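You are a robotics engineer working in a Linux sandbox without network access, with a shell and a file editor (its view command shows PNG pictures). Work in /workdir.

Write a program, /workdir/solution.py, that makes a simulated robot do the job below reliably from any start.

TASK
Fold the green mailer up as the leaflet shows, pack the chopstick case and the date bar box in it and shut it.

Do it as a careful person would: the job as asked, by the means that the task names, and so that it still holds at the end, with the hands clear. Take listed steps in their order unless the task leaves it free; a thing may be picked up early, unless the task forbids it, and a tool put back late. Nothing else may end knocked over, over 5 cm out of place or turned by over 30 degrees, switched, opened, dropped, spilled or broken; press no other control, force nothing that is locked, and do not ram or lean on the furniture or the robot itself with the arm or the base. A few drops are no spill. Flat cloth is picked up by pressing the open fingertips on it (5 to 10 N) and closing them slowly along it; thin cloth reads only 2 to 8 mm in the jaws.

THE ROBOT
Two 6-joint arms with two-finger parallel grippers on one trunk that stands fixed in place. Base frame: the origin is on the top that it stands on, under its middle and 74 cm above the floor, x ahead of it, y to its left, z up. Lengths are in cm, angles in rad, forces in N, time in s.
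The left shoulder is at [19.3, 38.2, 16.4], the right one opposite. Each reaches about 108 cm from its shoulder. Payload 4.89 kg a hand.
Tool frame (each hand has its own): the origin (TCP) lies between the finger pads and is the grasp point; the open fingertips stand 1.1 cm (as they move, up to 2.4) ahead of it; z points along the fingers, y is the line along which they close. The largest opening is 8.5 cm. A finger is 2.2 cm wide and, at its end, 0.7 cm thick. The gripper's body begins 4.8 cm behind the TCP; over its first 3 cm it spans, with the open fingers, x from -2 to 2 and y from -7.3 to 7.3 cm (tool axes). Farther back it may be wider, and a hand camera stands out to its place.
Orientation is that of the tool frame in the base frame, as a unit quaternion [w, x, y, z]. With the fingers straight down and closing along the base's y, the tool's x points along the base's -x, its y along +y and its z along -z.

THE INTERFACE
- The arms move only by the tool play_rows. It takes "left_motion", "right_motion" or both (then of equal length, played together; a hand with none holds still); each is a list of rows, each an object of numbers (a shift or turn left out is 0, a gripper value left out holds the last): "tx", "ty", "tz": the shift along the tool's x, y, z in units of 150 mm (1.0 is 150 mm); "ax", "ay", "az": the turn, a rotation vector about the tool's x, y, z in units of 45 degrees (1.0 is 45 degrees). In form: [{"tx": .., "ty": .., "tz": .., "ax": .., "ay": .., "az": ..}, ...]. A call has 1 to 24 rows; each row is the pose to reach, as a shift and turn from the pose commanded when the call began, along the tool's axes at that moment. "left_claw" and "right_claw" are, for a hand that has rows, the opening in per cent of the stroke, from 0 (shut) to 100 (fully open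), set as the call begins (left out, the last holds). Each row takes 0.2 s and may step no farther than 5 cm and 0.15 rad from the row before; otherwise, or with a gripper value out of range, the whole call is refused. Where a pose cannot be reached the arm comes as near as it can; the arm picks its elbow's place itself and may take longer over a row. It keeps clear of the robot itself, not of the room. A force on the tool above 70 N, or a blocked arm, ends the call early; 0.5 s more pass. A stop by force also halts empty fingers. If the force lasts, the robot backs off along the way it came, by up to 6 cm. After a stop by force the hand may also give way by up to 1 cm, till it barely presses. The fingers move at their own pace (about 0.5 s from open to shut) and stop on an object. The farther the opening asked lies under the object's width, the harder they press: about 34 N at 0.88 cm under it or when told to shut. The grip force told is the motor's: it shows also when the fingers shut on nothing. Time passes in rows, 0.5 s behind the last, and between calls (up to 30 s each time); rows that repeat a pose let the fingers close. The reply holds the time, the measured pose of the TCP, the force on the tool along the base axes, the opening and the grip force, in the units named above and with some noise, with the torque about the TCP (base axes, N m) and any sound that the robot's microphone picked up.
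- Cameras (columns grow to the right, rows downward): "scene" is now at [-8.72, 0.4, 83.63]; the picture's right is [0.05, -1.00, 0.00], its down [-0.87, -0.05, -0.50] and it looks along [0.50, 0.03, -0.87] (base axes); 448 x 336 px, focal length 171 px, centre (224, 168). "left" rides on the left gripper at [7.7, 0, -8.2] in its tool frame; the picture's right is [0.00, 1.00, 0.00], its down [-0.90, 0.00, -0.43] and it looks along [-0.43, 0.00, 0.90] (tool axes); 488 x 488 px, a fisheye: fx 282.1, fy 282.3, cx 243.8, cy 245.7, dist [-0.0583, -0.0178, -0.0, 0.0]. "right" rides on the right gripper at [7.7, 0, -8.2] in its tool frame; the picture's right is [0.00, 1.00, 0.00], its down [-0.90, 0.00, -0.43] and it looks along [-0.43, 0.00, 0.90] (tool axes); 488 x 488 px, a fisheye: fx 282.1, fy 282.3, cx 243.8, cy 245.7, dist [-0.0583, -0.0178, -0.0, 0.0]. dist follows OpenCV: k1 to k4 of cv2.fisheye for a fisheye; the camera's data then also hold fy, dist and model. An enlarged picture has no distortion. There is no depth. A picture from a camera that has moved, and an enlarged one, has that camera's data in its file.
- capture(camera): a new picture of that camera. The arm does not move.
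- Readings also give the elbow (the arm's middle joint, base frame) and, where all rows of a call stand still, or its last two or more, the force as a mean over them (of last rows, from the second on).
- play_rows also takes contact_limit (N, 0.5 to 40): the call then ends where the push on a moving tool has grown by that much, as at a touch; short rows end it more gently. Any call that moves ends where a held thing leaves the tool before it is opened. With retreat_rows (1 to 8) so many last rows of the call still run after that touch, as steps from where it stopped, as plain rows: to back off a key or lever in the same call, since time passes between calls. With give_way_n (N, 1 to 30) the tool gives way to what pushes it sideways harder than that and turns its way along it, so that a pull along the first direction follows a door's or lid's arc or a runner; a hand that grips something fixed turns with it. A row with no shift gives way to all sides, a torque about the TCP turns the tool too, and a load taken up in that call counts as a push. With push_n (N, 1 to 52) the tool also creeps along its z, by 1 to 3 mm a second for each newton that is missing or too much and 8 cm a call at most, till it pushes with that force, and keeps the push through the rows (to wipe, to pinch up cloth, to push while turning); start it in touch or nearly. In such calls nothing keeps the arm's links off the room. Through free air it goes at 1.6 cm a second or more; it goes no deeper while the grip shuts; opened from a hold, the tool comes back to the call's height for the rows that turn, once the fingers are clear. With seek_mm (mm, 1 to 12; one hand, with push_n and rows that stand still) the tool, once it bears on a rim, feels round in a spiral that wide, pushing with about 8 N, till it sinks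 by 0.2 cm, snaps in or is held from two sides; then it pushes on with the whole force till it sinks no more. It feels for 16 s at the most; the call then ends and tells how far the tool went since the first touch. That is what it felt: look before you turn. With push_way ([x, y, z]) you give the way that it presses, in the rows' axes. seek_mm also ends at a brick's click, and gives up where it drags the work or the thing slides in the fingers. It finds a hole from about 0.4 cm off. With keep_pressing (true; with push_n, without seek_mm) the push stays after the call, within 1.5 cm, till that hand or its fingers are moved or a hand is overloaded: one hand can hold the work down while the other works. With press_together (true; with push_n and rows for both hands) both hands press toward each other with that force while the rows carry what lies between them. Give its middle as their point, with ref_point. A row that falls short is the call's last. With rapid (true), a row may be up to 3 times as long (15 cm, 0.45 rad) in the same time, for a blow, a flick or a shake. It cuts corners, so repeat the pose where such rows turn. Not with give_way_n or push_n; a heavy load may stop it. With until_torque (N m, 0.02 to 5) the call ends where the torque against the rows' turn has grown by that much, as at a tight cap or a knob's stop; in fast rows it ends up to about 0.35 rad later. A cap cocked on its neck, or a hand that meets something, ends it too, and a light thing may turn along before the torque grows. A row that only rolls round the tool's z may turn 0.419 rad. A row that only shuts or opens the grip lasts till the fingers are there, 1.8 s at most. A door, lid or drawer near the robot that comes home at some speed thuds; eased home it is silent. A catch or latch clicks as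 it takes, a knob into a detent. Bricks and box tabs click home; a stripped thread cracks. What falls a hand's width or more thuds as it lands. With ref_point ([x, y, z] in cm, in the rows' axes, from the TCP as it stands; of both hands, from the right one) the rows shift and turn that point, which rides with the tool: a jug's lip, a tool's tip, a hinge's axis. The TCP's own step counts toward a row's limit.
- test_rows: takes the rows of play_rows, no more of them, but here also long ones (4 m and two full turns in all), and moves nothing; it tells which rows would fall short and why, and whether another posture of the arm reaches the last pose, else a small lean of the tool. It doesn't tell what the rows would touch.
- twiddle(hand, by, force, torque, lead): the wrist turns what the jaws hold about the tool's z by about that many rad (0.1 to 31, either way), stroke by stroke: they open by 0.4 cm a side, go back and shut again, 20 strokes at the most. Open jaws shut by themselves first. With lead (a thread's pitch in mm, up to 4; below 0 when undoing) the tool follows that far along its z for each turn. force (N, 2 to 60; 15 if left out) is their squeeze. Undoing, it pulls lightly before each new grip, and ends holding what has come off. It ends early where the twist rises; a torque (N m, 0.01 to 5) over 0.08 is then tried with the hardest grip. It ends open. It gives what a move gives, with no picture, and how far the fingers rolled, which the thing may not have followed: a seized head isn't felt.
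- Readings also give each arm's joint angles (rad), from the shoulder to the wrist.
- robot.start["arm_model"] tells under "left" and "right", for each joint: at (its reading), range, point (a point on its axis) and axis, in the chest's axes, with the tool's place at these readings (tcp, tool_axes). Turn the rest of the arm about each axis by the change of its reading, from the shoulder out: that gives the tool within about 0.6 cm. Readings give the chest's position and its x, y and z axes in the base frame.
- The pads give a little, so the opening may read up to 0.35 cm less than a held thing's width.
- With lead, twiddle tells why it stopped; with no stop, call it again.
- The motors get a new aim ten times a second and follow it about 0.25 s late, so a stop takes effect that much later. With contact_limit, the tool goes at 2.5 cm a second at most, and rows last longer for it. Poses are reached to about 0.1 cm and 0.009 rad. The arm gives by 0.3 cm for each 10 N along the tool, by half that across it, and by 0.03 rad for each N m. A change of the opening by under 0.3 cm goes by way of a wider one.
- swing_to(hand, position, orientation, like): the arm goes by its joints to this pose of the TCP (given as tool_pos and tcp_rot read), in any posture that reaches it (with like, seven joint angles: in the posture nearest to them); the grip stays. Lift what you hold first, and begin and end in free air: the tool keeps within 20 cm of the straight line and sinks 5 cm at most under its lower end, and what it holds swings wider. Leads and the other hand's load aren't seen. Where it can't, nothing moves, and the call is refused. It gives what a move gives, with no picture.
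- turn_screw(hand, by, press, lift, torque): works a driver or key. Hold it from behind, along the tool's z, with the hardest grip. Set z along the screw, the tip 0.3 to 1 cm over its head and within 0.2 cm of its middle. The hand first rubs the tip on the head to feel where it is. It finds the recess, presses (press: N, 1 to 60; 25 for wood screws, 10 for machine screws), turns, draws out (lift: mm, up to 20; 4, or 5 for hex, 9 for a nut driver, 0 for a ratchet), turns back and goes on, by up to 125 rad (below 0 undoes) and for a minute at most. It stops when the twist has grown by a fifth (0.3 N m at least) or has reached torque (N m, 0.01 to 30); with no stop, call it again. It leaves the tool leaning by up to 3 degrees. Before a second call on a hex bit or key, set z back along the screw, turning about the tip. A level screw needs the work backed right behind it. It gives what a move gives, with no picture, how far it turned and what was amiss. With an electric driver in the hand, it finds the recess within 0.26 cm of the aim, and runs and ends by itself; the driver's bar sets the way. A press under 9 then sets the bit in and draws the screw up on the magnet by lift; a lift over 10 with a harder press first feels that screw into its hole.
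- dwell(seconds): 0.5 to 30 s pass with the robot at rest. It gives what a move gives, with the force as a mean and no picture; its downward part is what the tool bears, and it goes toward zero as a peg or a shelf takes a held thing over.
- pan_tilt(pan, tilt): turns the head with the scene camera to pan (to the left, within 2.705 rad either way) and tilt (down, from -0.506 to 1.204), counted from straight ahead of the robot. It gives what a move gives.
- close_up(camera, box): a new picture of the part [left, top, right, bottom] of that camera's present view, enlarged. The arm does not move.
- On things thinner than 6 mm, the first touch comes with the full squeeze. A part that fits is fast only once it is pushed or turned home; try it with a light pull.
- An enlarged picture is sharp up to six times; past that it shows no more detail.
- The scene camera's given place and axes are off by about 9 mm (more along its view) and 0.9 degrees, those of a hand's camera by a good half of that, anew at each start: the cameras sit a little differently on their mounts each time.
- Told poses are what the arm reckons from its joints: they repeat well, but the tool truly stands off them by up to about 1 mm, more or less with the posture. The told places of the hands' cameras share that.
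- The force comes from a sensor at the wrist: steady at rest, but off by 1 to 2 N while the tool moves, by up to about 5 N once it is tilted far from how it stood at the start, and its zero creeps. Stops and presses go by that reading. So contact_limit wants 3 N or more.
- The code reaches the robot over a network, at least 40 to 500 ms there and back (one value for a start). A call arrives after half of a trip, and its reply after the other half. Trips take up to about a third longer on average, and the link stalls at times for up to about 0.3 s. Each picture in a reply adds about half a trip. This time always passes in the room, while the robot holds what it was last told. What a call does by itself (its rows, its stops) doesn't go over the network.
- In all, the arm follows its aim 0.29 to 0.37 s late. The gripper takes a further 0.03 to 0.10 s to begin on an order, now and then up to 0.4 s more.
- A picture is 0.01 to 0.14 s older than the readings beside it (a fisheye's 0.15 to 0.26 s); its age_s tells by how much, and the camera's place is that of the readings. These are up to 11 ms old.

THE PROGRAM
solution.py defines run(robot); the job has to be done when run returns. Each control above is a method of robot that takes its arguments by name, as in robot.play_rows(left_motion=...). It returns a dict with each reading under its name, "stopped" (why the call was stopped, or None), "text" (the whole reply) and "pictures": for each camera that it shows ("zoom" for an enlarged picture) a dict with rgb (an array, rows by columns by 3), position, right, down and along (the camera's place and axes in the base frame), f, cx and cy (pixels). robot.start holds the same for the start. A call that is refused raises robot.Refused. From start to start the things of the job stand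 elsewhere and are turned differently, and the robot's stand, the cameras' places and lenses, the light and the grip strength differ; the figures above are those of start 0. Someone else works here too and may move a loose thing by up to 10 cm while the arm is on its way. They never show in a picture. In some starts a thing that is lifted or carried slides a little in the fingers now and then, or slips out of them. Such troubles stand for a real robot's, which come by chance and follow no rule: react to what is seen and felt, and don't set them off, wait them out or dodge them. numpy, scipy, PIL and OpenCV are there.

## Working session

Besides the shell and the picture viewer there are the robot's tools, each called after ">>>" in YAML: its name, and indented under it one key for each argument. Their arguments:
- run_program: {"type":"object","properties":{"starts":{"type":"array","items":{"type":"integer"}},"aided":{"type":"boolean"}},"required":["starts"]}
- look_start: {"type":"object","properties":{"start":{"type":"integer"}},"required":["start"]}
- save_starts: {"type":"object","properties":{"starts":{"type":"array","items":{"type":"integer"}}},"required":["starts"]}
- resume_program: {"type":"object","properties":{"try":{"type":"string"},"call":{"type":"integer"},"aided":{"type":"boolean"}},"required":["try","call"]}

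Start 0 reads:
clock: 0.0
left_tool_pos: [28.28, 71.01, 25.51]
left_tcp_rot: [0.0, 0.0, 1.0, 0.0]
left_contact_force: [0.0, 0.0, 0.0]
left_ft_torque: [0.0, 0.0, 0.0]
left_gripper_width: 8.53
left_grip_force: 0.1
left_joint angles: [-1.292, -0.351, 0.0, 2.091, 1.74, 1.571, -1.292]
left_elbow: [2.59, 27.78, 56.29]
right_tool_pos: [59.52, -25.33, 25.6]
right_tcp_rot: [0.0, 0.0, 1.0, 0.0]
right_contact_force: [0.0, 0.0, 0.0]
right_ft_torque: [0.0, 0.0, 0.0]
right_gripper_width: 8.53
right_grip_force: 0.0
right_joint angles: [0.061, 0.147, 0.0, 1.646, 1.792, 1.571, 0.061]
right_elbow: [12.2, -40.89, 58.39]
chest position: [0.02, 0.01, 16.41]
chest axes: [[1.0, -0.0002, 0.0], [0.0002, 1.0, 0.0], [0.0, 0.0, 1.0]]
head pan, tilt: [0.054, 1.051]
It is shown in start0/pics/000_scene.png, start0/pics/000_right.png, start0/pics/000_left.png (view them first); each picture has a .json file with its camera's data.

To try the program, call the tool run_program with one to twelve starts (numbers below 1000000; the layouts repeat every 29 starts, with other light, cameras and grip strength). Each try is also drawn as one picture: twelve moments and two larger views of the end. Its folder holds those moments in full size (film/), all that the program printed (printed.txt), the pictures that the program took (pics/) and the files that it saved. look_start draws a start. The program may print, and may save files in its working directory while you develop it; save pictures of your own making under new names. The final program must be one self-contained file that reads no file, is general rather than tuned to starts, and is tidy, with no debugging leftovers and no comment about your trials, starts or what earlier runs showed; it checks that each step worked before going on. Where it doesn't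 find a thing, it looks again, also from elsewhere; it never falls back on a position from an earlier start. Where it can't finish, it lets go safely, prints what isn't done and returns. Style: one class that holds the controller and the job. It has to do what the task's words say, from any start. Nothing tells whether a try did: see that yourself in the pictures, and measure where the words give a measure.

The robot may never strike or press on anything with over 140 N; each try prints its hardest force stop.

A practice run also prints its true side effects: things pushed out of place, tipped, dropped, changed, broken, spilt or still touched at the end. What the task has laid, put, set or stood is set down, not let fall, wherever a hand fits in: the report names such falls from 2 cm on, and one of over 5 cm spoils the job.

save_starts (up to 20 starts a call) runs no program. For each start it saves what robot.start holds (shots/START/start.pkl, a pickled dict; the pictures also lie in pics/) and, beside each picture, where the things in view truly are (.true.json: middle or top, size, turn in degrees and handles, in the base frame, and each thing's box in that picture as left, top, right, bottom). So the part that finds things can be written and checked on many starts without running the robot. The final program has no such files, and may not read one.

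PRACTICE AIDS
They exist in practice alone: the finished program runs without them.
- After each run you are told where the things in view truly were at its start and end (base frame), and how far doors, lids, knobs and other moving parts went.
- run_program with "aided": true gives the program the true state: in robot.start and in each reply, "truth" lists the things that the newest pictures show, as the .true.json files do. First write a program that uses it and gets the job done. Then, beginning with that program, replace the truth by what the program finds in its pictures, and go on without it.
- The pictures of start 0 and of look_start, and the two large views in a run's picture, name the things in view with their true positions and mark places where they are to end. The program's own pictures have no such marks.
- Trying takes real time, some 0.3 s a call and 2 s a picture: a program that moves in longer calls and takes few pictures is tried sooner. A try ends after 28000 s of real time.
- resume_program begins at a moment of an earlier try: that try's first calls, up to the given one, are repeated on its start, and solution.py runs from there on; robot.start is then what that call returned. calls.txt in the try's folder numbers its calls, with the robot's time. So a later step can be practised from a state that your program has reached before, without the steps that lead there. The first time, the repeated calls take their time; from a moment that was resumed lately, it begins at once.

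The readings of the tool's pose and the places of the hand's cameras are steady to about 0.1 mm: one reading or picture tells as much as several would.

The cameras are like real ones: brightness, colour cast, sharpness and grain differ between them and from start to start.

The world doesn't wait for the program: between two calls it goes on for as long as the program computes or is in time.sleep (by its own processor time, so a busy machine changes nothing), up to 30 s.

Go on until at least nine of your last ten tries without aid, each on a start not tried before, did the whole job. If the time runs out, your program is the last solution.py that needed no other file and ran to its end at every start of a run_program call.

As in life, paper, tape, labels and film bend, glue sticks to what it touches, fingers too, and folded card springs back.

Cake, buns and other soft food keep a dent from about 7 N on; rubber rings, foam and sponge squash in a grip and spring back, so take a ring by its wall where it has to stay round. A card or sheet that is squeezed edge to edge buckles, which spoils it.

```bash
cd /workdir; ls -laR . | head -50; for f in start0/pics/*.json; do echo $f; cat $f; echo; done; nproc; free -g; python3 -V
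```

```text
.:
total 16
drwxr-xr-x  4 agent agent 4096 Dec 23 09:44 .
drwxr-xr-x 22 root  root  4096 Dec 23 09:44 ..
drwxr-xr-x  2 agent agent 4096 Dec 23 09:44 pics
drwxr-xr-x  3 agent agent 4096 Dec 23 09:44 start0

./pics:
total 8
drwxr-xr-x 2 agent agent 4096 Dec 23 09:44 .
drwxr-xr-x 4 agent agent 4096 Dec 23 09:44 ..

./start0:
total 12
drwxr-xr-x 3 agent agent 4096 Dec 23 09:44 .
drwxr-xr-x 4 agent agent 4096 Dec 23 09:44 ..
drwxr-xr-x 2 agent agent 4096 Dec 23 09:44 pics

./start0/pics:
total 788
drwxr-xr-x 2 agent agent   4096 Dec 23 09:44 .
drwxr-xr-x 3 agent agent   4096 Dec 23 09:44 ..
-rw-r--r-- 1 agent agent    266 Jan  1  1970 000_left.json
-rw-r--r-- 1 agent agent 245267 Jan  1  1970 000_left.png
-rw-r--r-- 1 agent agent    267 Jan  1  1970 000_right.json
-rw-r--r-- 1 agent agent 314156 Jan  1  1970 000_right.png
-rw-r--r-- 1 agent agent    192 Jan  1  1970 000_scene.json
-rw-r--r-- 1 agent agent 223465 Jan  1  1970 000_scene.png
start0/pics/000_left.json
{"position": [20.69, 71.09, 33.67], "right": [0.0003, 1.0, -0.0001], "down": [0.9025, -0.0002, 0.4305], "along": [0.4305, -0.0003, -0.9025], "f": 282.1, "cx": 243.8, "cy": 245.7, "fy": 282.3, "dist": [-0.0583, -0.0178, -0.0, 0.0], "model": "fisheye", "age_s": 0.158}
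start0/pics/000_right.json
{"position": [51.88, -25.32, 33.78], "right": [0.0008, 1.0, -0.0003], "down": [0.9027, -0.0006, 0.4303], "along": [0.4303, -0.0005, -0.9027], "f": 282.1, "cx": 243.8, "cy": 245.7, "fy": 282.3, "dist": [-0.0583, -0.0178, -0.0, 0.0], "model": "fisheye", "age_s": 0.199}
start0/pics/000_scene.json
{"position": [-8.72, 0.4, 83.63], "right": [0.054, -0.9985, 0.0], "down": [-0.8662, -0.0469, -0.4976], "along": [0.4968, 0.0269, -0.8674], "f": 170.8, "cx": 224.0, "cy": 168.0, "age_s": 0.032}
2
               total        used        free      shared  buff/cache   available
Mem:               3           0           3           0           0           3
Swap:              0           0           0
Python 3.13.15
```

View /workdir/start0/pics/000_scene.png

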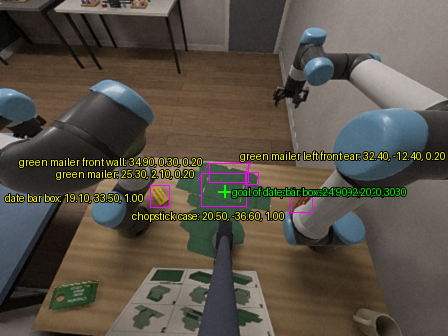

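View /workdir/start0/pics/000_right.png

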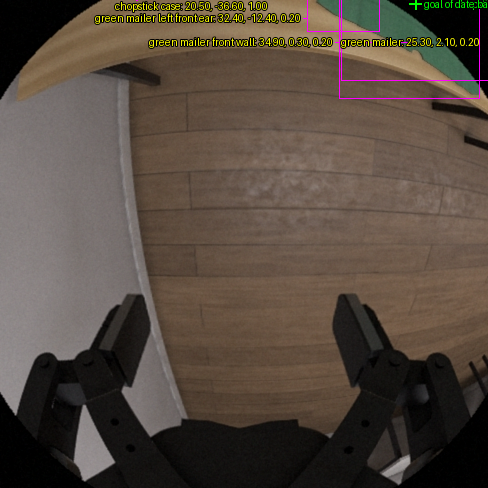

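View /workdir/start0/pics/000_left.png

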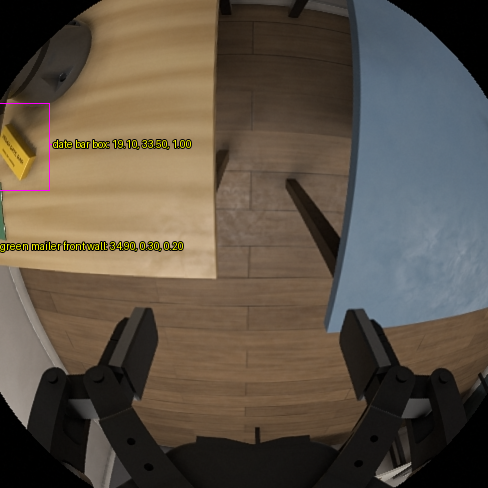

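>>> save_starts:
  starts: [0,1,2,3,4,5,6,7,8,9,10,11,12,13,14,15,16,17,18,19]

```text
shots/0: start.pkl, pics/000_scene.true.json, pics/000_right.true.json, pics/000_left.true.json
shots/1: start.pkl, pics/000_scene.true.json, pics/000_right.true.json, pics/000_left.true.json
shots/2: start.pkl, pics/000_scene.true.json, pics/000_right.true.json, pics/000_left.true.json
shots/3: start.pkl, pics/000_scene.true.json, pics/000_right.true.json, pics/000_left.true.json
shots/4: start.pkl, pics/000_scene.true.json, pics/000_right.true.json, pics/000_left.true.json
shots/5: start.pkl, pics/000_scene.true.json, pics/000_right.true.json, pics/000_left.true.json
shots/6: start.pkl, pics/000_scene.true.json, pics/000_right.true.json, pics/000_left.true.json
shots/7: start.pkl, pics/000_scene.true.json, pics/000_right.true.json, pics/000_left.true.json
shots/8: start.pkl, pics/000_scene.true.json, pics/000_right.true.json, pics/000_left.true.json
shots/9: start.pkl, pics/000_scene.true.json, pics/000_right.true.json, pics/000_left.true.json
shots/10: start.pkl, pics/000_scene.true.json, pics/000_right.true.json, pics/000_left.true.json
shots/11: start.pkl, pics/000_scene.true.json, pics/000_right.true.json, pics/000_left.true.json
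shots/12: start.pkl, pics/000_scene.true.json, pics/000_right.true.json, pics/000_left.true.json
shots/13: start.pkl, pics/000_scene.true.json, pics/000_right.true.json, pics/000_left.true.json
shots/14: start.pkl, pics/000_scene.true.json, pics/000_right.true.json, pics/000_left.true.json
shots/15: start.pkl, pics/000_scene.true.json, pics/000_right.true.json, pics/000_left.true.json
shots/16: start.pkl, pics/000_scene.true.json, pics/000_right.true.json, pics/000_left.true.json
shots/17: start.pkl, pics/000_scene.true.json, pics/000_right.true.json, pics/000_left.true.json
shots/18: start.pkl, pics/000_scene.true.json, pics/000_right.true.json, pics/000_left.true.json
shots/19: start.pkl, pics/000_scene.true.json, pics/000_right.true.json, pics/000_left.true.json
```

>>> look_start:
  start: 1

```text
clock: 0.0
left_tool_pos: [47.49, -0.33, 27.9]
left_tcp_rot: [0.0, 0.0, 1.0, 0.0]
left_contact_force: [0.0, 0.0, 0.0]
left_ft_torque: [0.0, 0.0, 0.0]
left_gripper_width: 8.52
left_grip_force: 0.0
left_joint angles: [0.567, 0.213, 0.0, 1.508, 1.721, 1.571, 0.567]
left_elbow: [13.21, 36.61, 57.9]
right_tool_pos: [32.4, -50.14, 30.31]
right_tcp_rot: [0.0, 0.0, 1.0, -0.001]
right_contact_force: [0.0, 0.0, 0.0]
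right_ft_torque: [0.0, 0.0, 0.0]
right_gripper_width: 8.52
right_grip_force: 0.2
right_joint angles: [-0.805, -0.625, 0.0, 2.103, 1.48, 1.573, -0.803]
right_elbow: [-10.8, -23.6, 50.89]
chest position: [-0.01, 0.01, 16.42]
chest axes: [[1.0, -0.0002, 0.0], [0.0002, 1.0, 0.0], [0.0, 0.0, 1.0]]
head pan, tilt: [-0.384, 1.229]
pictures: runs/002_start1/pics/000_scene.png, runs/002_start1/pics/000_right.png, runs/002_start1/pics/000_left.png
```

```bash
cd /workdir; ls shots/0 shots/0/pics; cat shots/0/pics/000_scene.true.json; echo; python3 -c "
import pickle
d=pickle.load(open('shots/0/start.pkl','rb'))
for k,v in d.items():
    if k=='pictures':
        for c,p in v.items(): print(c,{a:(b if a!='rgb' else b.shape) for a,b in p.items()})
    else: print(k,v)
"
```

```text
shots/0:
pics
start.pkl

shots/0/pics:
000_left.json
000_left.png
000_left.true.json
000_right.json
000_right.png
000_right.true.json
000_scene.json
000_scene.png
000_scene.true.json
{"time_s": 0.0, "things": [{"name": "green mailer", "centre": [25.3, 2.1, 0.2], "size": [20.6, 12.8, 0.3], "yaw": 79.0, "tilt": 0, "foot_top_z": [0.0, 0.3], "box": [201, 173, 246, 206]}, {"name": "chopstick case", "centre": [20.5, -36.6, 1.0], "size": [14.0, 3.4, 1.9], "yaw": 145.0, "tilt": 0, "foot_top_z": [0.0, 1.9], "box": [291, 190, 312, 212]}, {"name": "green mailer inside", "top": [24.9, 2.2, 0.3], "size": [16.2, 10.1], "yaw": 79.0}, {"name": "date bar box", "centre": [19.1, 33.5, 1.0], "size": [10.5, 4.6, 2.0], "yaw": 45.0, "tilt": 0, "foot_top_z": [0.0, 2.0], "box": [150, 185, 169, 207]}, {"name": "green mailer left front ear", "centre": [32.4, -12.4, 0.2], "handles": [[31.6, -14.6, 0.2]], "moves": "turns", "axis": [-0.98, 0.19, 0.0], "pivot": [33.1, -9.6, 0.2], "now": -0.0, "shut_open": [90.0, 0.0], "box": [245, 172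, 258, 184]}, {"name": "green mailer front wall", "centre": [34.9, 0.3, 0.2], "moves": "turns", "axis": [-0.19, -0.98, 0.0], "pivot": [31.6, 0.9, 0.2], "now": 0.0, "shut_open": [90.0, 0.0], "box": [209, 163, 248, 182]}]}
stopped None
text clock: 0.0
left_tool_pos: [28.28, 71.01, 25.51]
left_tcp_rot: [0.0, 0.0, 1.0, 0.0]
left_contact_force: [0.0, 0.0, 0.0]
left_ft_torque: [0.0, 0.0, 0.0]
left_gripper_width: 8.53
left_grip_force: 0.1
left_joint angles: [-1.292, -0.351, 0.0, 2.091, 1.74, 1.571, -1.292]
left_elbow: [2.59, 27.78, 56.29]
right_tool_pos: [59.52, -25.33, 25.6]
right_tcp_rot: [0.0, 0.0, 1.0, 0.0]
right_contact_force: [0.0, 0.0, 0.0]
right_ft_torque: [0.0, 0.0, 0.0]
right_gripper_width: 8.53
right_grip_force: 0.0
right_joint angles: [0.061, 0.147, 0.0, 1.646, 1.792, 1.571, 0.061]
right_elbow: [12.2, -40.89, 58.39]
chest position: [0.02, 0.01, 16.41]
chest axes: [[1.0, -0.0002, 0.0], [0.0002, 1.0, 0.0], [0.0, 0.0, 1.0]]
head pan, tilt: [0.054, 1.051]
clock 0.0
left_tool_pos [28.28, 71.01, 25.51]
left_tcp_rot [0.0, 0.0, 1.0, 0.0]
left_contact_force [0.0, 0.0, 0.0]
left_ft_torque [0.0, 0.0, 0.0]
left_gripper_width 8.53
left_grip_force 0.1
left_joint angles [-1.292, -0.351, 0.0, 2.091, 1.74, 1.571, -1.292]
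left_elbow [2.59, 27.78, 56.29]
right_tool_pos [59.52, -25.33, 25.6]
right_tcp_rot [0.0, 0.0, 1.0, 0.0]
right_contact_force [0.0, 0.0, 0.0]
right_ft_torque [0.0, 0.0, 0.0]
right_gripper_width 8.53
right_grip_force 0.0
right_joint angles [0.061, 0.147, 0.0, 1.646, 1.792, 1.571, 0.061]
right_elbow [12.2, -40.89, 58.39]
chest position [0.02, 0.01, 16.41]
chest axes [[1.0, -0.0002, 0.0], [0.0002, 1.0, 0.0], [0.0, 0.0, 1.0]]
head pan, tilt [0.054, 1.051]
scene {'position': array([-8.72,  0.4 , 83.63]), 'right': array([ 0.054 , -0.9985,  0.    ]), 'down': array([-0.8662, -0.0469, -0.4976]), 'along': array([ 0.4968,  0.0269, -0.8674]), 'f': 170.8, 'cx': 224.0, 'cy': 168.0, 'age_s': 0.032, 'rgb': (336, 448, 3)}
right {'position': array([ 51.88, -25.32,  33.78]), 'right': array([ 8.e-04,  1.e+00, -3.e-04]), 'down': array([ 9.027e-01, -6.000e-04,  4.303e-01]), 'along': array([ 4.303e-01, -5.000e-04, -9.027e-01]), 'f': 282.1, 'cx': 243.8, 'cy': 245.7, 'fy': 282.3, 'dist': array([-0.0583, -0.0178, -0.    ,  0.    ]), 'model': 'fisheye', 'age_s': 0.199, 'rgb': (488, 488, 3)}
left {'position': array([20.69, 71.09, 33.67]), 'right': array([ 3.e-04,  1.e+00, -1.e-04]), 'down': array([ 9.025e-01, -2.000e-04,  4.305e-01]), 'along': array([ 4.305e-01, -3.000e-04, -9.025e-01]), 'f': 282.1, 'cx': 243.8, 'cy': 245.7, 'fy': 282.3, 'dist': array([-0.0583, -0.0178, -0.    ,  0.    ]), 'model': 'fisheye', 'age_s': 0.158, 'rgb': (488, 488, 3)}
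arm_model {'left': {'at': [-1.29085, -0.35099, 0.0, 2.09056, 1.73992, 1.5708, -1.29085], 'range': [[-2.96706, 2.96706], [-1.65806, 1.95477], [0.0, 0.0], [0.03491, 2.86234], [-1.15192, 4.76475], [-2.96706, 2.96706], [-3.05433, 3.05433]], 'point': [[6.0, 42.0, 0.0], [19.26, 38.19, 0.0], [19.26, 38.19, 0.0], [2.64, 27.76, 39.91], [13.31, 64.9, 33.33], [25.52, 61.39, 33.33], [28.28, 71.01, 23.33]], 'axis': [[0.0, 0.0, -1.0], [-0.9611, 0.2763, 0.0], [0.0, 0.0, 0.0], [-0.9611, 0.2763, 0.0], [0.9611, -0.2763, 0.0], [0.2763, 0.9611, 0.0003], [-0.0002, -0.0003, 1.0]], 'slides': [False, False, False, False, False, False, False], 'tcp': [28.29, 71.01, 9.13], 'tool_axes': [[-1.0, -0.0001, -0.0002], [-0.0001, 1.0, 0.0003], [0.0002, 0.0003, -1.0]]}, 'right': {'at': [0.06056, 0.14678, 0.0, 1.64602, 1.79245, 1.57062, 0.06091], 'range': [[-2.96706, 2.96706], [-1.65806, 1.95477], [0.0, 0.0], [0.03491, 2.86234], [-1.15192, 4.76475], [-2.96706, 2.96706], [-3.05433, 3.05433]], 'point': [[6.0, -42.0, 0.0], [5.16, -28.23, 0.0], [5.16, -28.23, 0.0], [12.16, -40.92, 42.05], [50.33, -38.61, 33.41], [49.56, -25.93, 33.41], [59.54, -25.32, 23.41]], 'axis': [[0.0, 0.0, 1.0], [-0.0606, 0.9982, 0.0], [0.0, 0.0, 0.0], [-0.0606, 0.9982, 0.0], [0.0606, -0.9982, 0.0], [-0.9982, -0.0606, 0.0004], [-0.0004, 0.0001, -1.0]], 'slides': [False, False, False, False, False, False, False], 'tcp': [59.53, -25.32, 9.21], 'tool_axes': [[-1.0, 0.0002, 0.0004], [0.0002, 1.0, 0.0001], [-0.0004, 0.0001, -1.0]]}}
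```

View /workdir/runs/002_start1/pics/000_scene.png

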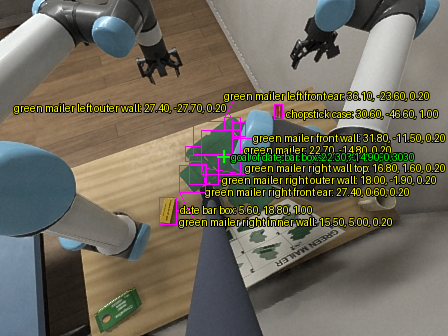

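```bash
cd /workdir; mkdir -p tmp; cat > tmp/mont.py <<'E'
import sys, numpy as np
from PIL import Image, ImageDraw
def mont(files, out, cols, scale=1.0, labels=None):
    ims=[Image.open(f).convert('RGB') if isinstance(f,str) else Image.fromarray(f) for f in files]
    ims=[i.resize((int(i.width*scale),int(i.height*scale)),Image.LANCZOS) for i in ims]
    w=max(i.width for i in ims);h=max(i.height for i in ims)
    rows=(len(ims)+cols-1)//cols
    M=Image.new('RGB',(w*cols,h*rows))
    d=ImageDraw.Draw(M)
    for k,i in enumerate(ims):
        M.paste(i,((k%cols)*w,(k//cols)*h))
        d.text(((k%cols)*w+3,(k//cols)*h+3),labels[k] if labels else (files[k][-28:] if isinstance(files[k],str) else str(k)),fill=(255,255,0))
    M.save(out)
if __name__=='__main__':
    mont(sys.argv[4:],sys.argv[1],int(sys.argv[2]),float(sys.argv[3]))
E
python3 tmp/mont.py tmp/m.png 4 1 $(for i in $(seq 0 11); do echo shots/$i/pics/000_scene.png; done)
python3 - <<'E'
import json,pickle
for s in range(20):
    T={}
    for c in ['scene','left','right']:
        for t in json.load(open(f'shots/{s}/pics/000_{c}.true.json'))['things']: T[t['name']]=t
    d=pickle.load(open(f'shots/{s}/start.pkl','rb'))
    print(s, d['left_tool_pos'], d['right_tool_pos'], d['pictures']['scene']['position'], d['arm_model']['left']['point'][0], d['chest position'])
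    for n,t in T.items():
        if 'size' in t: print('    ',n,t.get('centre',t.get('top')),t['size'],t['yaw'])
E
```

```text
0 [28.28, 71.01, 25.51] [59.52, -25.33, 25.6] [-8.72  0.4  83.63] [6.0, 42.0, 0.0] [0.02, 0.01, 16.41]
     green mailer [25.3, 2.1, 0.2] [20.6, 12.8, 0.3] 79.0
     chopstick case [20.5, -36.6, 1.0] [14.0, 3.4, 1.9] 145.0
     green mailer inside [24.9, 2.2, 0.3] [16.2, 10.1] 79.0
     date bar box [19.1, 33.5, 1.0] [10.5, 4.6, 2.0] 45.0
1 [47.49, -0.33, 27.9] [32.4, -50.14, 30.31] [-10.61  -2.17  82.46] [6.0, 42.0, 0.0] [-0.01, 0.01, 16.42]
     green mailer [22.7, -14.8, 0.2] [20.6, 12.8, 0.3] 110.0
     chopstick case [30.6, -46.6, 1.0] [14.0, 3.4, 1.9] 152.0
     green mailer inside [22.3, -14.9, 0.3] [16.2, 10.1] 110.0
     date bar box [5.6, 18.8, 1.0] [10.5, 4.6, 2.0] 151.0
2 [43.74, 52.71, 35.5] [19.47, -62.89, 28.0] [-9.92  0.37 82.65] [6.0, 42.0, 0.0] [-0.01, -0.0, 16.41]
     green mailer [24.6, -4.5, 0.2] [20.6, 12.8, 0.3] 110.0
     chopstick case [22.0, -38.6, 1.0] [14.0, 3.4, 1.9] -6.0
     green mailer inside [24.2, -4.6, 0.3] [16.2, 10.1] 110.0
     date bar box [8.9, 26.8, 1.0] [10.5, 4.6, 2.0] 23.0
3 [55.57, 7.08, 32.18] [47.63, -37.44, 33.26] [-10.2   -0.6   82.47] [6.0, 42.0, 0.0] [-0.01, -0.01, 16.41]
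     green mailer [18.8, -2.7, 0.2] [20.6, 12.8, 0.3] 117.0
     chopstick case [22.5, -37.9, 1.0] [14.0, 3.4, 1.9] 79.0
     green mailer inside [18.4, -2.9, 0.3] [16.2, 10.1] 117.0
     date bar box [15.7, 28.4, 1.0] [10.5, 4.6, 2.0] -5.0
4 [50.16, 38.09, 28.01] [55.3, -9.36, 25.32] [-9.8  -0.81 82.77] [6.0, 42.0, 0.0] [0.02, -0.01, 16.41]
     green mailer [25.6, 5.9, 0.2] [20.6, 12.8, 0.3] 100.0
     chopstick case [24.5, -31.5, 1.0] [14.0, 3.4, 1.9] 32.0
     green mailer inside [25.2, 5.8, 0.3] [16.2, 10.1] 100.0
     date bar box [26.3, 36.0, 1.0] [10.5, 4.6, 2.0] 27.0
5 [56.09, 1.49, 32.27] [18.28, -66.19, 31.91] [-9.85 -0.62 82.72] [6.0, 42.0, 0.0] [-0.01, 0.01, 16.39]
     green mailer [26.3, -10.4, 0.2] [20.6, 12.8, 0.3] 99.0
     chopstick case [20.2, -43.5, 1.0] [14.0, 3.4, 1.9] -30.0
     green mailer inside [26.0, -10.5, 0.3] [16.2, 10.1] 99.0
     date bar box [16.0, 25.9, 1.0] [10.5, 4.6, 2.0] 117.0
6 [56.06, 1.8, 24.54] [17.66, -65.12, 33.13] [-10.14  -1.57  82.63] [6.0, 42.0, 0.0] [-0.01, 0.01, 16.42]
     green mailer [23.7, -9.4, 0.2] [20.6, 12.8, 0.3] 70.0
     chopstick case [23.4, -43.8, 1.0] [14.0, 3.4, 1.9] 23.0
     green mailer inside [23.3, -9.3, 0.3] [16.2, 10.1] 70.0
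     date bar box [17.4, 27.6, 1.0] [10.5, 4.6, 2.0] -34.0
7 [44.72, 49.06, 27.41] [46.66, -38.12, 23.32] [-8.87 -1.   83.55] [6.0, 42.0, 0.0] [-0.0, -0.01, 16.39]
     green mailer [21.1, -7.8, 0.2] [20.6, 12.8, 0.3] 55.0
     chopstick case [27.0, -36.6, 1.0] [14.0, 3.4, 1.9] 98.0
     green mailer inside [20.8, -7.6, 0.3] [16.2, 10.1] 55.0
     date bar box [1.8, 28.1, 1.0] [10.5, 4.6, 2.0] 3.0
8 [60.61, 12.06, 24.9] [38.75, -72.51, 29.95] [-9.23 -0.62 83.19] [6.0, 42.0, 0.0] [-0.01, 0.01, 16.4]
     green mailer [26.5, -7.2, 0.2] [20.6, 12.8, 0.3] 83.0
     chopstick case [22.7, -41.1, 1.0] [14.0, 3.4, 1.9] 131.0
     green mailer inside [26.1, -7.2, 0.3] [16.2, 10.1] 83.0
     date bar box [19.4, 30.5, 1.0] [10.5, 4.6, 2.0] -35.0
9 [21.54, 91.35, 24.89] [46.68, 8.07, 25.43] [-10.03   1.98  82.8 ] [6.0, 42.0, 0.0] [0.01, -0.01, 16.4]
     green mailer [24.8, 11.2, 0.2] [20.6, 12.8, 0.3] 94.0
     chopstick case [8.2, -22.8, 1.0] [14.0, 3.4, 1.9] -163.0
     green mailer inside [24.4, 11.2, 0.3] [16.2, 10.1] 94.0
     date bar box [26.0, 46.2, 1.0] [10.5, 4.6, 2.0] 144.0
     orange lipstick [15.0, 127.0, 3.2] [2.0, 2.0, 6.3] 90.0
10 [23.75, 90.78, 32.52] [47.27, 3.96, 30.12] [-8.94  1.89 83.65] [6.0, 42.0, 0.0] [-0.0, -0.0, 16.41]
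     green mailer [22.9, 7.7, 0.2] [20.6, 12.8, 0.3] 82.0
     chopstick case [6.3, -20.8, 1.0] [14.0, 3.4, 1.9] -78.0
     green mailer inside [22.5, 7.7, 0.3] [16.2, 10.1] 82.0
     date bar box [24.0, 44.3, 1.0] [10.5, 4.6, 2.0] 54.0
11 [54.2, 14.42, 30.3] [19.63, -61.95, 28.75] [-9.73  0.6  82.8 ] [6.0, 42.0, 0.0] [0.01, -0.01, 16.4]
     green mailer [26.2, -7.1, 0.2] [20.6, 12.8, 0.3] 113.0
     chopstick case [23.6, -37.5, 1.0] [14.0, 3.4, 1.9] 165.0
     green mailer inside [25.9, -7.3, 0.3] [16.2, 10.1] 113.0
     date bar box [19.5, 36.1, 1.0] [10.5, 4.6, 2.0] -131.0
12 [37.07, 84.58, 25.58] [55.4, -8.86, 31.56] [-9.82  2.07 81.45] [6.0, 42.0, 0.0] [-0.01, 0.0, 16.42]
     green mailer [24.9, 0.6, 0.2] [20.6, 12.8, 0.3] 83.0
     chopstick case [3.7, -27.5, 1.0] [14.0, 3.4, 1.9] 166.0
     green mailer inside [24.5, 0.7, 0.3] [16.2, 10.1] 83.0
     date bar box [28.9, 41.9, 1.0] [10.5, 4.6, 2.0] 20.0
     orange lipstick [15.0, 112.0, 3.2] [2.0, 2.0, 6.3] 90.0
13 [42.21, 62.04, 32.71] [53.9, -15.6, 23.76] [-9.25 -0.74 83.19] [6.0, 42.0, 0.0] [0.01, 0.02, 16.41]
     green mailer [26.2, 4.2, 0.2] [20.6, 12.8, 0.3] 107.0
     chopstick case [20.8, -36.7, 1.0] [14.0, 3.4, 1.9] 30.0
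     green mailer inside [25.8, 4.1, 0.3] [16.2, 10.1] 107.0
     date bar box [4.8, 26.1, 1.0] [10.5, 4.6, 2.0] 28.0
14 [47.15, -5.56, 27.15] [22.71, -78.38, 30.99] [-9.51 -1.13 83.03] [6.0, 42.0, 0.0] [0.02, 0.01, 16.4]
     green mailer [25.2, -12.0, 0.2] [20.6, 12.8, 0.3] 98.0
     chopstick case [29.8, -53.3, 1.0] [14.0, 3.4, 1.9] 125.0
     green mailer inside [24.8, -12.0, 0.3] [16.2, 10.1] 98.0
     date bar box [19.4, 31.2, 1.0] [10.5, 4.6, 2.0] -180.0
15 [47.49, -0.83, 29.02] [20.72, -92.27, 27.29] [-10.47  -1.63  82.42] [6.0, 42.0, 0.0] [0.01, 0.02, 16.39]
     green mailer [10.0, -17.4, 0.2] [20.6, 12.8, 0.3] -99.0
     chopstick case [23.6, 12.8, 1.0] [14.0, 3.4, 1.9] -168.0
     green mailer inside [10.4, -17.4, 0.3] [16.2, 10.1] -99.0
     date bar box [19.9, -43.7, 1.0] [10.5, 4.6, 2.0] 68.0
     leaflet [53.7, -24.9, 13.3] [42.0, 19.3, 26.5] -94.0
     lid [57.5, -111.0, 10.7] [8.2, 8.2, 1.8] -102.0
16 [55.29, 32.9, 24.34] [42.39, -56.86, 36.38] [-9.48  0.95 83.02] [6.0, 42.0, 0.0] [0.01, 0.01, 16.41]
     green mailer [21.5, 2.3, 0.2] [20.6, 12.8, 0.3] 72.0
     chopstick case [13.5, -28.6, 1.0] [14.0, 3.4, 1.9] -35.0
     green mailer inside [21.1, 2.4, 0.3] [16.2, 10.1] 72.0
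     date bar box [32.9, 35.9, 1.0] [10.5, 4.6, 2.0] 33.0
17 [56.03, 2.95, 27.38] [18.61, -66.85, 32.17] [-10.41  -1.28  82.41] [6.0, 42.0, 0.0] [-0.0, 0.01, 16.42]
     green mailer [28.4, -8.7, 0.2] [20.6, 12.8, 0.3] 64.0
     chopstick case [18.8, -42.3, 1.0] [14.0, 3.4, 1.9] 93.0
     green mailer inside [28.0, -8.5, 0.3] [16.2, 10.1] 64.0
     date bar box [3.2, 21.0, 1.0] [10.5, 4.6, 2.0] -24.0
18 [56.01, 3.43, 33.85] [24.41, -77.78, 25.99] [-9.88 -3.07 83.24] [6.0, 42.0, 0.0] [0.01, -0.0, 16.39]
     green mailer [28.6, -6.3, 0.2] [20.6, 12.8, 0.3] 125.0
     chopstick case [33.9, -60.1, 1.0] [14.0, 3.4, 1.9] 35.0
     green mailer inside [28.2, -6.5, 0.3] [16.2, 10.1] 125.0
     date bar box [14.2, 24.2, 1.0] [10.5, 4.6, 2.0] 177.0
19 [39.83, 64.66, 34.13] [54.3, -14.16, 28.36] [-8.79 -1.44 83.69] [6.0, 42.0, 0.0] [0.01, 0.0, 16.4]
     green mailer [25.3, 6.0, 0.2] [20.6, 12.8, 0.3] 96.0
     chopstick case [22.1, -34.4, 1.0] [14.0, 3.4, 1.9] 121.0
     green mailer inside [24.9, 6.0, 0.3] [16.2, 10.1] 96.0
     date bar box [6.5, 26.5, 1.0] [10.5, 4.6, 2.0] -160.0
```

View /workdir/tmp/m.png

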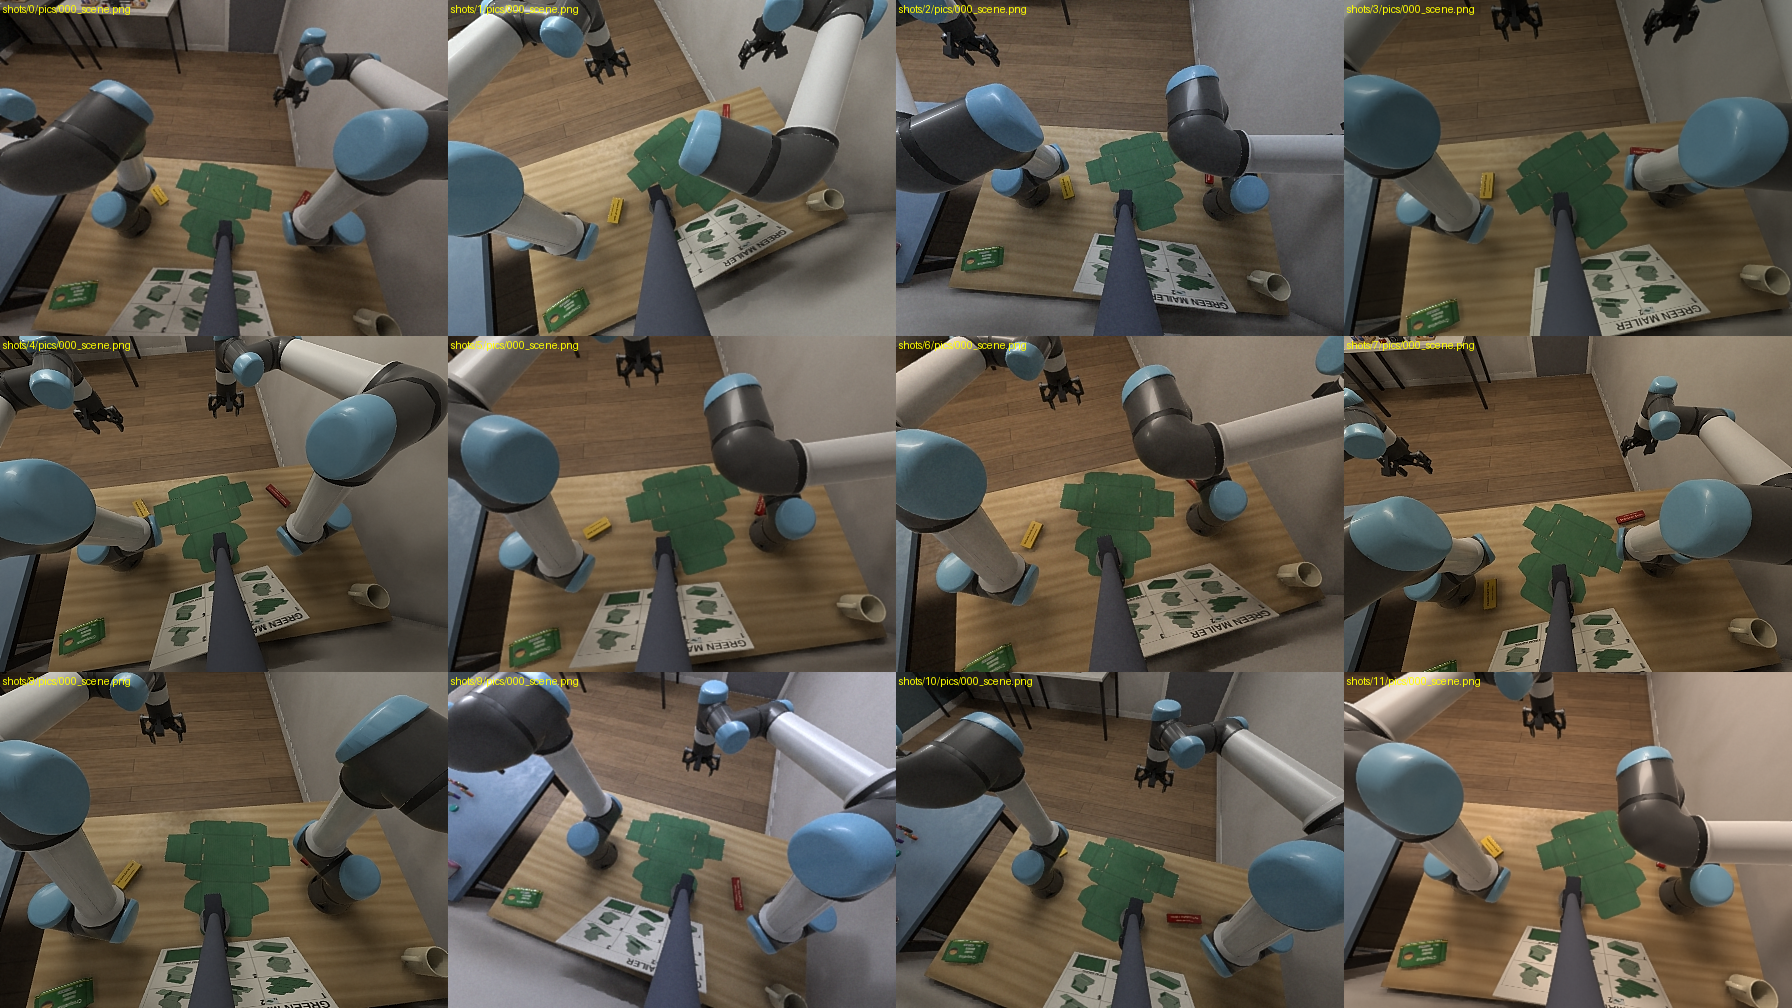

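>>> save_starts:
  starts: [20,21,22,23,24,25,26,27,28]

```text
shots/20: start.pkl, pics/000_scene.true.json, pics/000_right.true.json, pics/000_left.true.json
shots/21: start.pkl, pics/000_scene.true.json, pics/000_right.true.json, pics/000_left.true.json
shots/22: start.pkl, pics/000_scene.true.json, pics/000_right.true.json, pics/000_left.true.json
shots/23: start.pkl, pics/000_scene.true.json, pics/000_right.true.json, pics/000_left.true.json
shots/24: start.pkl, pics/000_scene.true.json, pics/000_right.true.json, pics/000_left.true.json
shots/25: start.pkl, pics/000_scene.true.json, pics/000_right.true.json, pics/000_left.true.json
shots/26: start.pkl, pics/000_scene.true.json, pics/000_right.true.json, pics/000_left.true.json
shots/27: start.pkl, pics/000_scene.true.json, pics/000_right.true.json, pics/000_left.true.json
shots/28: start.pkl, pics/000_scene.true.json, pics/000_right.true.json, pics/000_left.true.json
```

```bash
cd /workdir; python3 tmp/mont.py tmp/m.png 4 1 $(for i in $(seq 12 28); do echo shots/$i/pics/000_scene.png; done)
python3 - <<'E'
import json,pickle
A={}
for s in range(29):
    T={}
    for c in ['scene','left','right']:
        for t in json.load(open(f'shots/{s}/pics/000_{c}.true.json'))['things']: T[t['name']]=t
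    d=pickle.load(open(f'shots/{s}/start.pkl','rb'))
    for n in T: A.setdefault(n,[]).append(s)
    if s<20: continue
    print(s, d['left_tool_pos'], d['right_tool_pos'])
    for n,t in T.items():
        if 'size' in t and 'inside' not in n: print('    ',n,t.get('centre',t.get('top')),t['size'],t['yaw'])
for n in A: print(n,A[n])
E
```

```text
20 [18.01, 77.19, 31.02] [56.04, -2.25, 26.57]
     green mailer [23.8, 7.0, 0.2] [20.6, 12.8, 0.3] 107.0
     chopstick case [1.2, -23.1, 1.0] [14.0, 3.4, 1.9] -142.0
     date bar box [20.3, 39.0, 1.0] [10.5, 4.6, 2.0] 98.0
21 [19.93, 76.53, 25.13] [47.48, -1.23, 32.91]
     green mailer [26.3, 6.7, 0.2] [20.6, 12.8, 0.3] 76.0
     chopstick case [3.9, -20.8, 1.0] [14.0, 3.4, 1.9] -32.0
     date bar box [24.3, 36.4, 1.0] [10.5, 4.6, 2.0] -160.0
22 [54.46, 13.3, 24.35] [52.95, -29.17, 26.96]
     green mailer [25.7, -3.5, 0.2] [20.6, 12.8, 0.3] 67.0
     chopstick case [34.0, -40.0, 1.0] [14.0, 3.4, 1.9] -105.0
     date bar box [14.2, 26.4, 1.0] [10.5, 4.6, 2.0] 20.0
23 [46.75, -8.26, 30.01] [20.73, -92.24, 33.82]
     green mailer [11.6, -23.3, 0.2] [20.6, 12.8, 0.3] -94.0
     chopstick case [20.2, 17.4, 1.0] [14.0, 3.4, 1.9] 71.0
     date bar box [25.2, -52.0, 1.0] [10.5, 4.6, 2.0] 32.0
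     leaflet [55.1, -20.4, 13.3] [42.0, 19.3, 26.5] -89.0
24 [35.36, 85.1, 30.01] [55.5, -8.24, 28.39]
     green mailer [24.5, 3.3, 0.2] [20.6, 12.8, 0.3] 106.0
     chopstick case [18.0, -32.3, 1.0] [14.0, 3.4, 1.9] -108.0
     date bar box [22.3, 44.1, 1.0] [10.5, 4.6, 2.0] 2.0
25 [30.89, 77.84, 24.65] [47.33, 3.48, 28.3]
     green mailer [12.1, 18.0, 0.2] [20.6, 12.8, 0.3] -99.0
     chopstick case [28.0, 48.7, 1.0] [14.0, 3.4, 1.9] 2.0
     date bar box [28.9, -9.3, 1.0] [10.5, 4.6, 2.0] -10.0
     leaflet [54.8, 12.0, 13.3] [42.0, 19.3, 26.5] -92.0
     mug [57.5, 67.0, 4.8] [11.6, 7.8, 9.5] -102.0
26 [55.84, 35.42, 33.0] [54.58, -12.95, 29.63]
     green mailer [21.6, 3.8, 0.2] [20.6, 12.8, 0.3] 92.0
     chopstick case [19.6, -33.0, 1.0] [14.0, 3.4, 1.9] -61.0
     date bar box [31.7, 33.7, 1.0] [10.5, 4.6, 2.0] 55.0
27 [55.98, 3.88, 27.14] [51.43, -37.29, 28.44]
     green mailer [28.6, -5.1, 0.2] [20.6, 12.8, 0.3] 67.0
     chopstick case [28.5, -36.7, 1.0] [14.0, 3.4, 1.9] 162.0
     date bar box [1.4, 19.9, 1.0] [10.5, 4.6, 2.0] 26.0
28 [52.52, 19.67, 24.73] [51.71, -30.51, 30.39]
     green mailer [23.6, -2.6, 0.2] [20.6, 12.8, 0.3] 62.0
     chopstick case [27.0, -38.5, 1.0] [14.0, 3.4, 1.9] -168.0
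     date bar box [21.8, 37.3, 1.0] [10.5, 4.6, 2.0] 86.0
green mailer [0, 1, 2, 3, 4, 5, 6, 7, 8, 9, 10, 11, 12, 13, 14, 15, 16, 17, 18, 19, 20, 21, 22, 23, 24, 25, 26, 27, 28]
chopstick case [0, 1, 2, 3, 4, 5, 6, 7, 8, 9, 10, 11, 12, 13, 14, 15, 16, 17, 18, 19, 20, 21, 22, 23, 24, 25, 26, 27, 28]
green mailer inside [0, 1, 2, 3, 4, 5, 6, 7, 8, 9, 10, 11, 12, 13, 14, 15, 16, 17, 18, 19, 20, 21, 22, 23, 24, 25, 26, 27, 28]
date bar box [0, 1, 2, 3, 4, 5, 6, 7, 8, 9, 10, 11, 12, 13, 14, 15, 16, 17, 18, 19, 20, 21, 22, 23, 24, 25, 26, 27, 28]
green mailer left front ear [0, 1, 3, 4, 5, 7, 9, 10, 11, 12, 13, 14, 18, 19, 20, 21, 22, 24, 26, 27, 28]
green mailer front wall [0, 1, 3, 4, 5, 6, 7, 8, 9, 10, 11, 12, 13, 14, 17, 18, 19, 20, 21, 22, 24, 26, 27, 28]
green mailer left inner wall [1, 3, 4, 9, 10, 13, 14, 15, 19, 20, 21, 22, 24, 26, 27]
green mailer right front ear [1, 4, 5, 6, 7, 8, 9, 10, 11, 12, 14, 16, 17, 18, 20, 21, 22, 27, 28]
green mailer left wall top [1, 3, 4, 9, 10, 13, 14, 18, 19, 20, 21, 22, 24, 26, 27]
green mailer left outer wall [1, 4, 7, 9, 10, 13, 14, 18, 19, 20, 21, 22, 24, 26, 27]
green mailer left back ear [1, 4, 9, 13, 15, 23, 25]
green mailer right outer wall [1, 4, 6, 8, 9, 10, 14, 16, 17, 21, 22, 27, 28]
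green mailer right wall top [1, 4, 6, 8, 9, 10, 14, 16, 17, 21, 22, 27, 28]
green mailer left lid wing [1, 15, 23, 25]
green mailer right inner wall [1, 4, 6, 8, 9, 10, 14, 16, 17, 22, 27, 28]
green mailer right back ear [6, 14, 17, 22, 25, 27, 28]
green mailer back wall [9, 14, 15, 23, 25]
orange lipstick [9, 12]
leaflet [15, 23, 25]
green mailer tuck flap [15, 23, 25]
green mailer lid [15, 23, 25]
lid [15]
green mailer right lid wing [23, 25]
mug [25]
```

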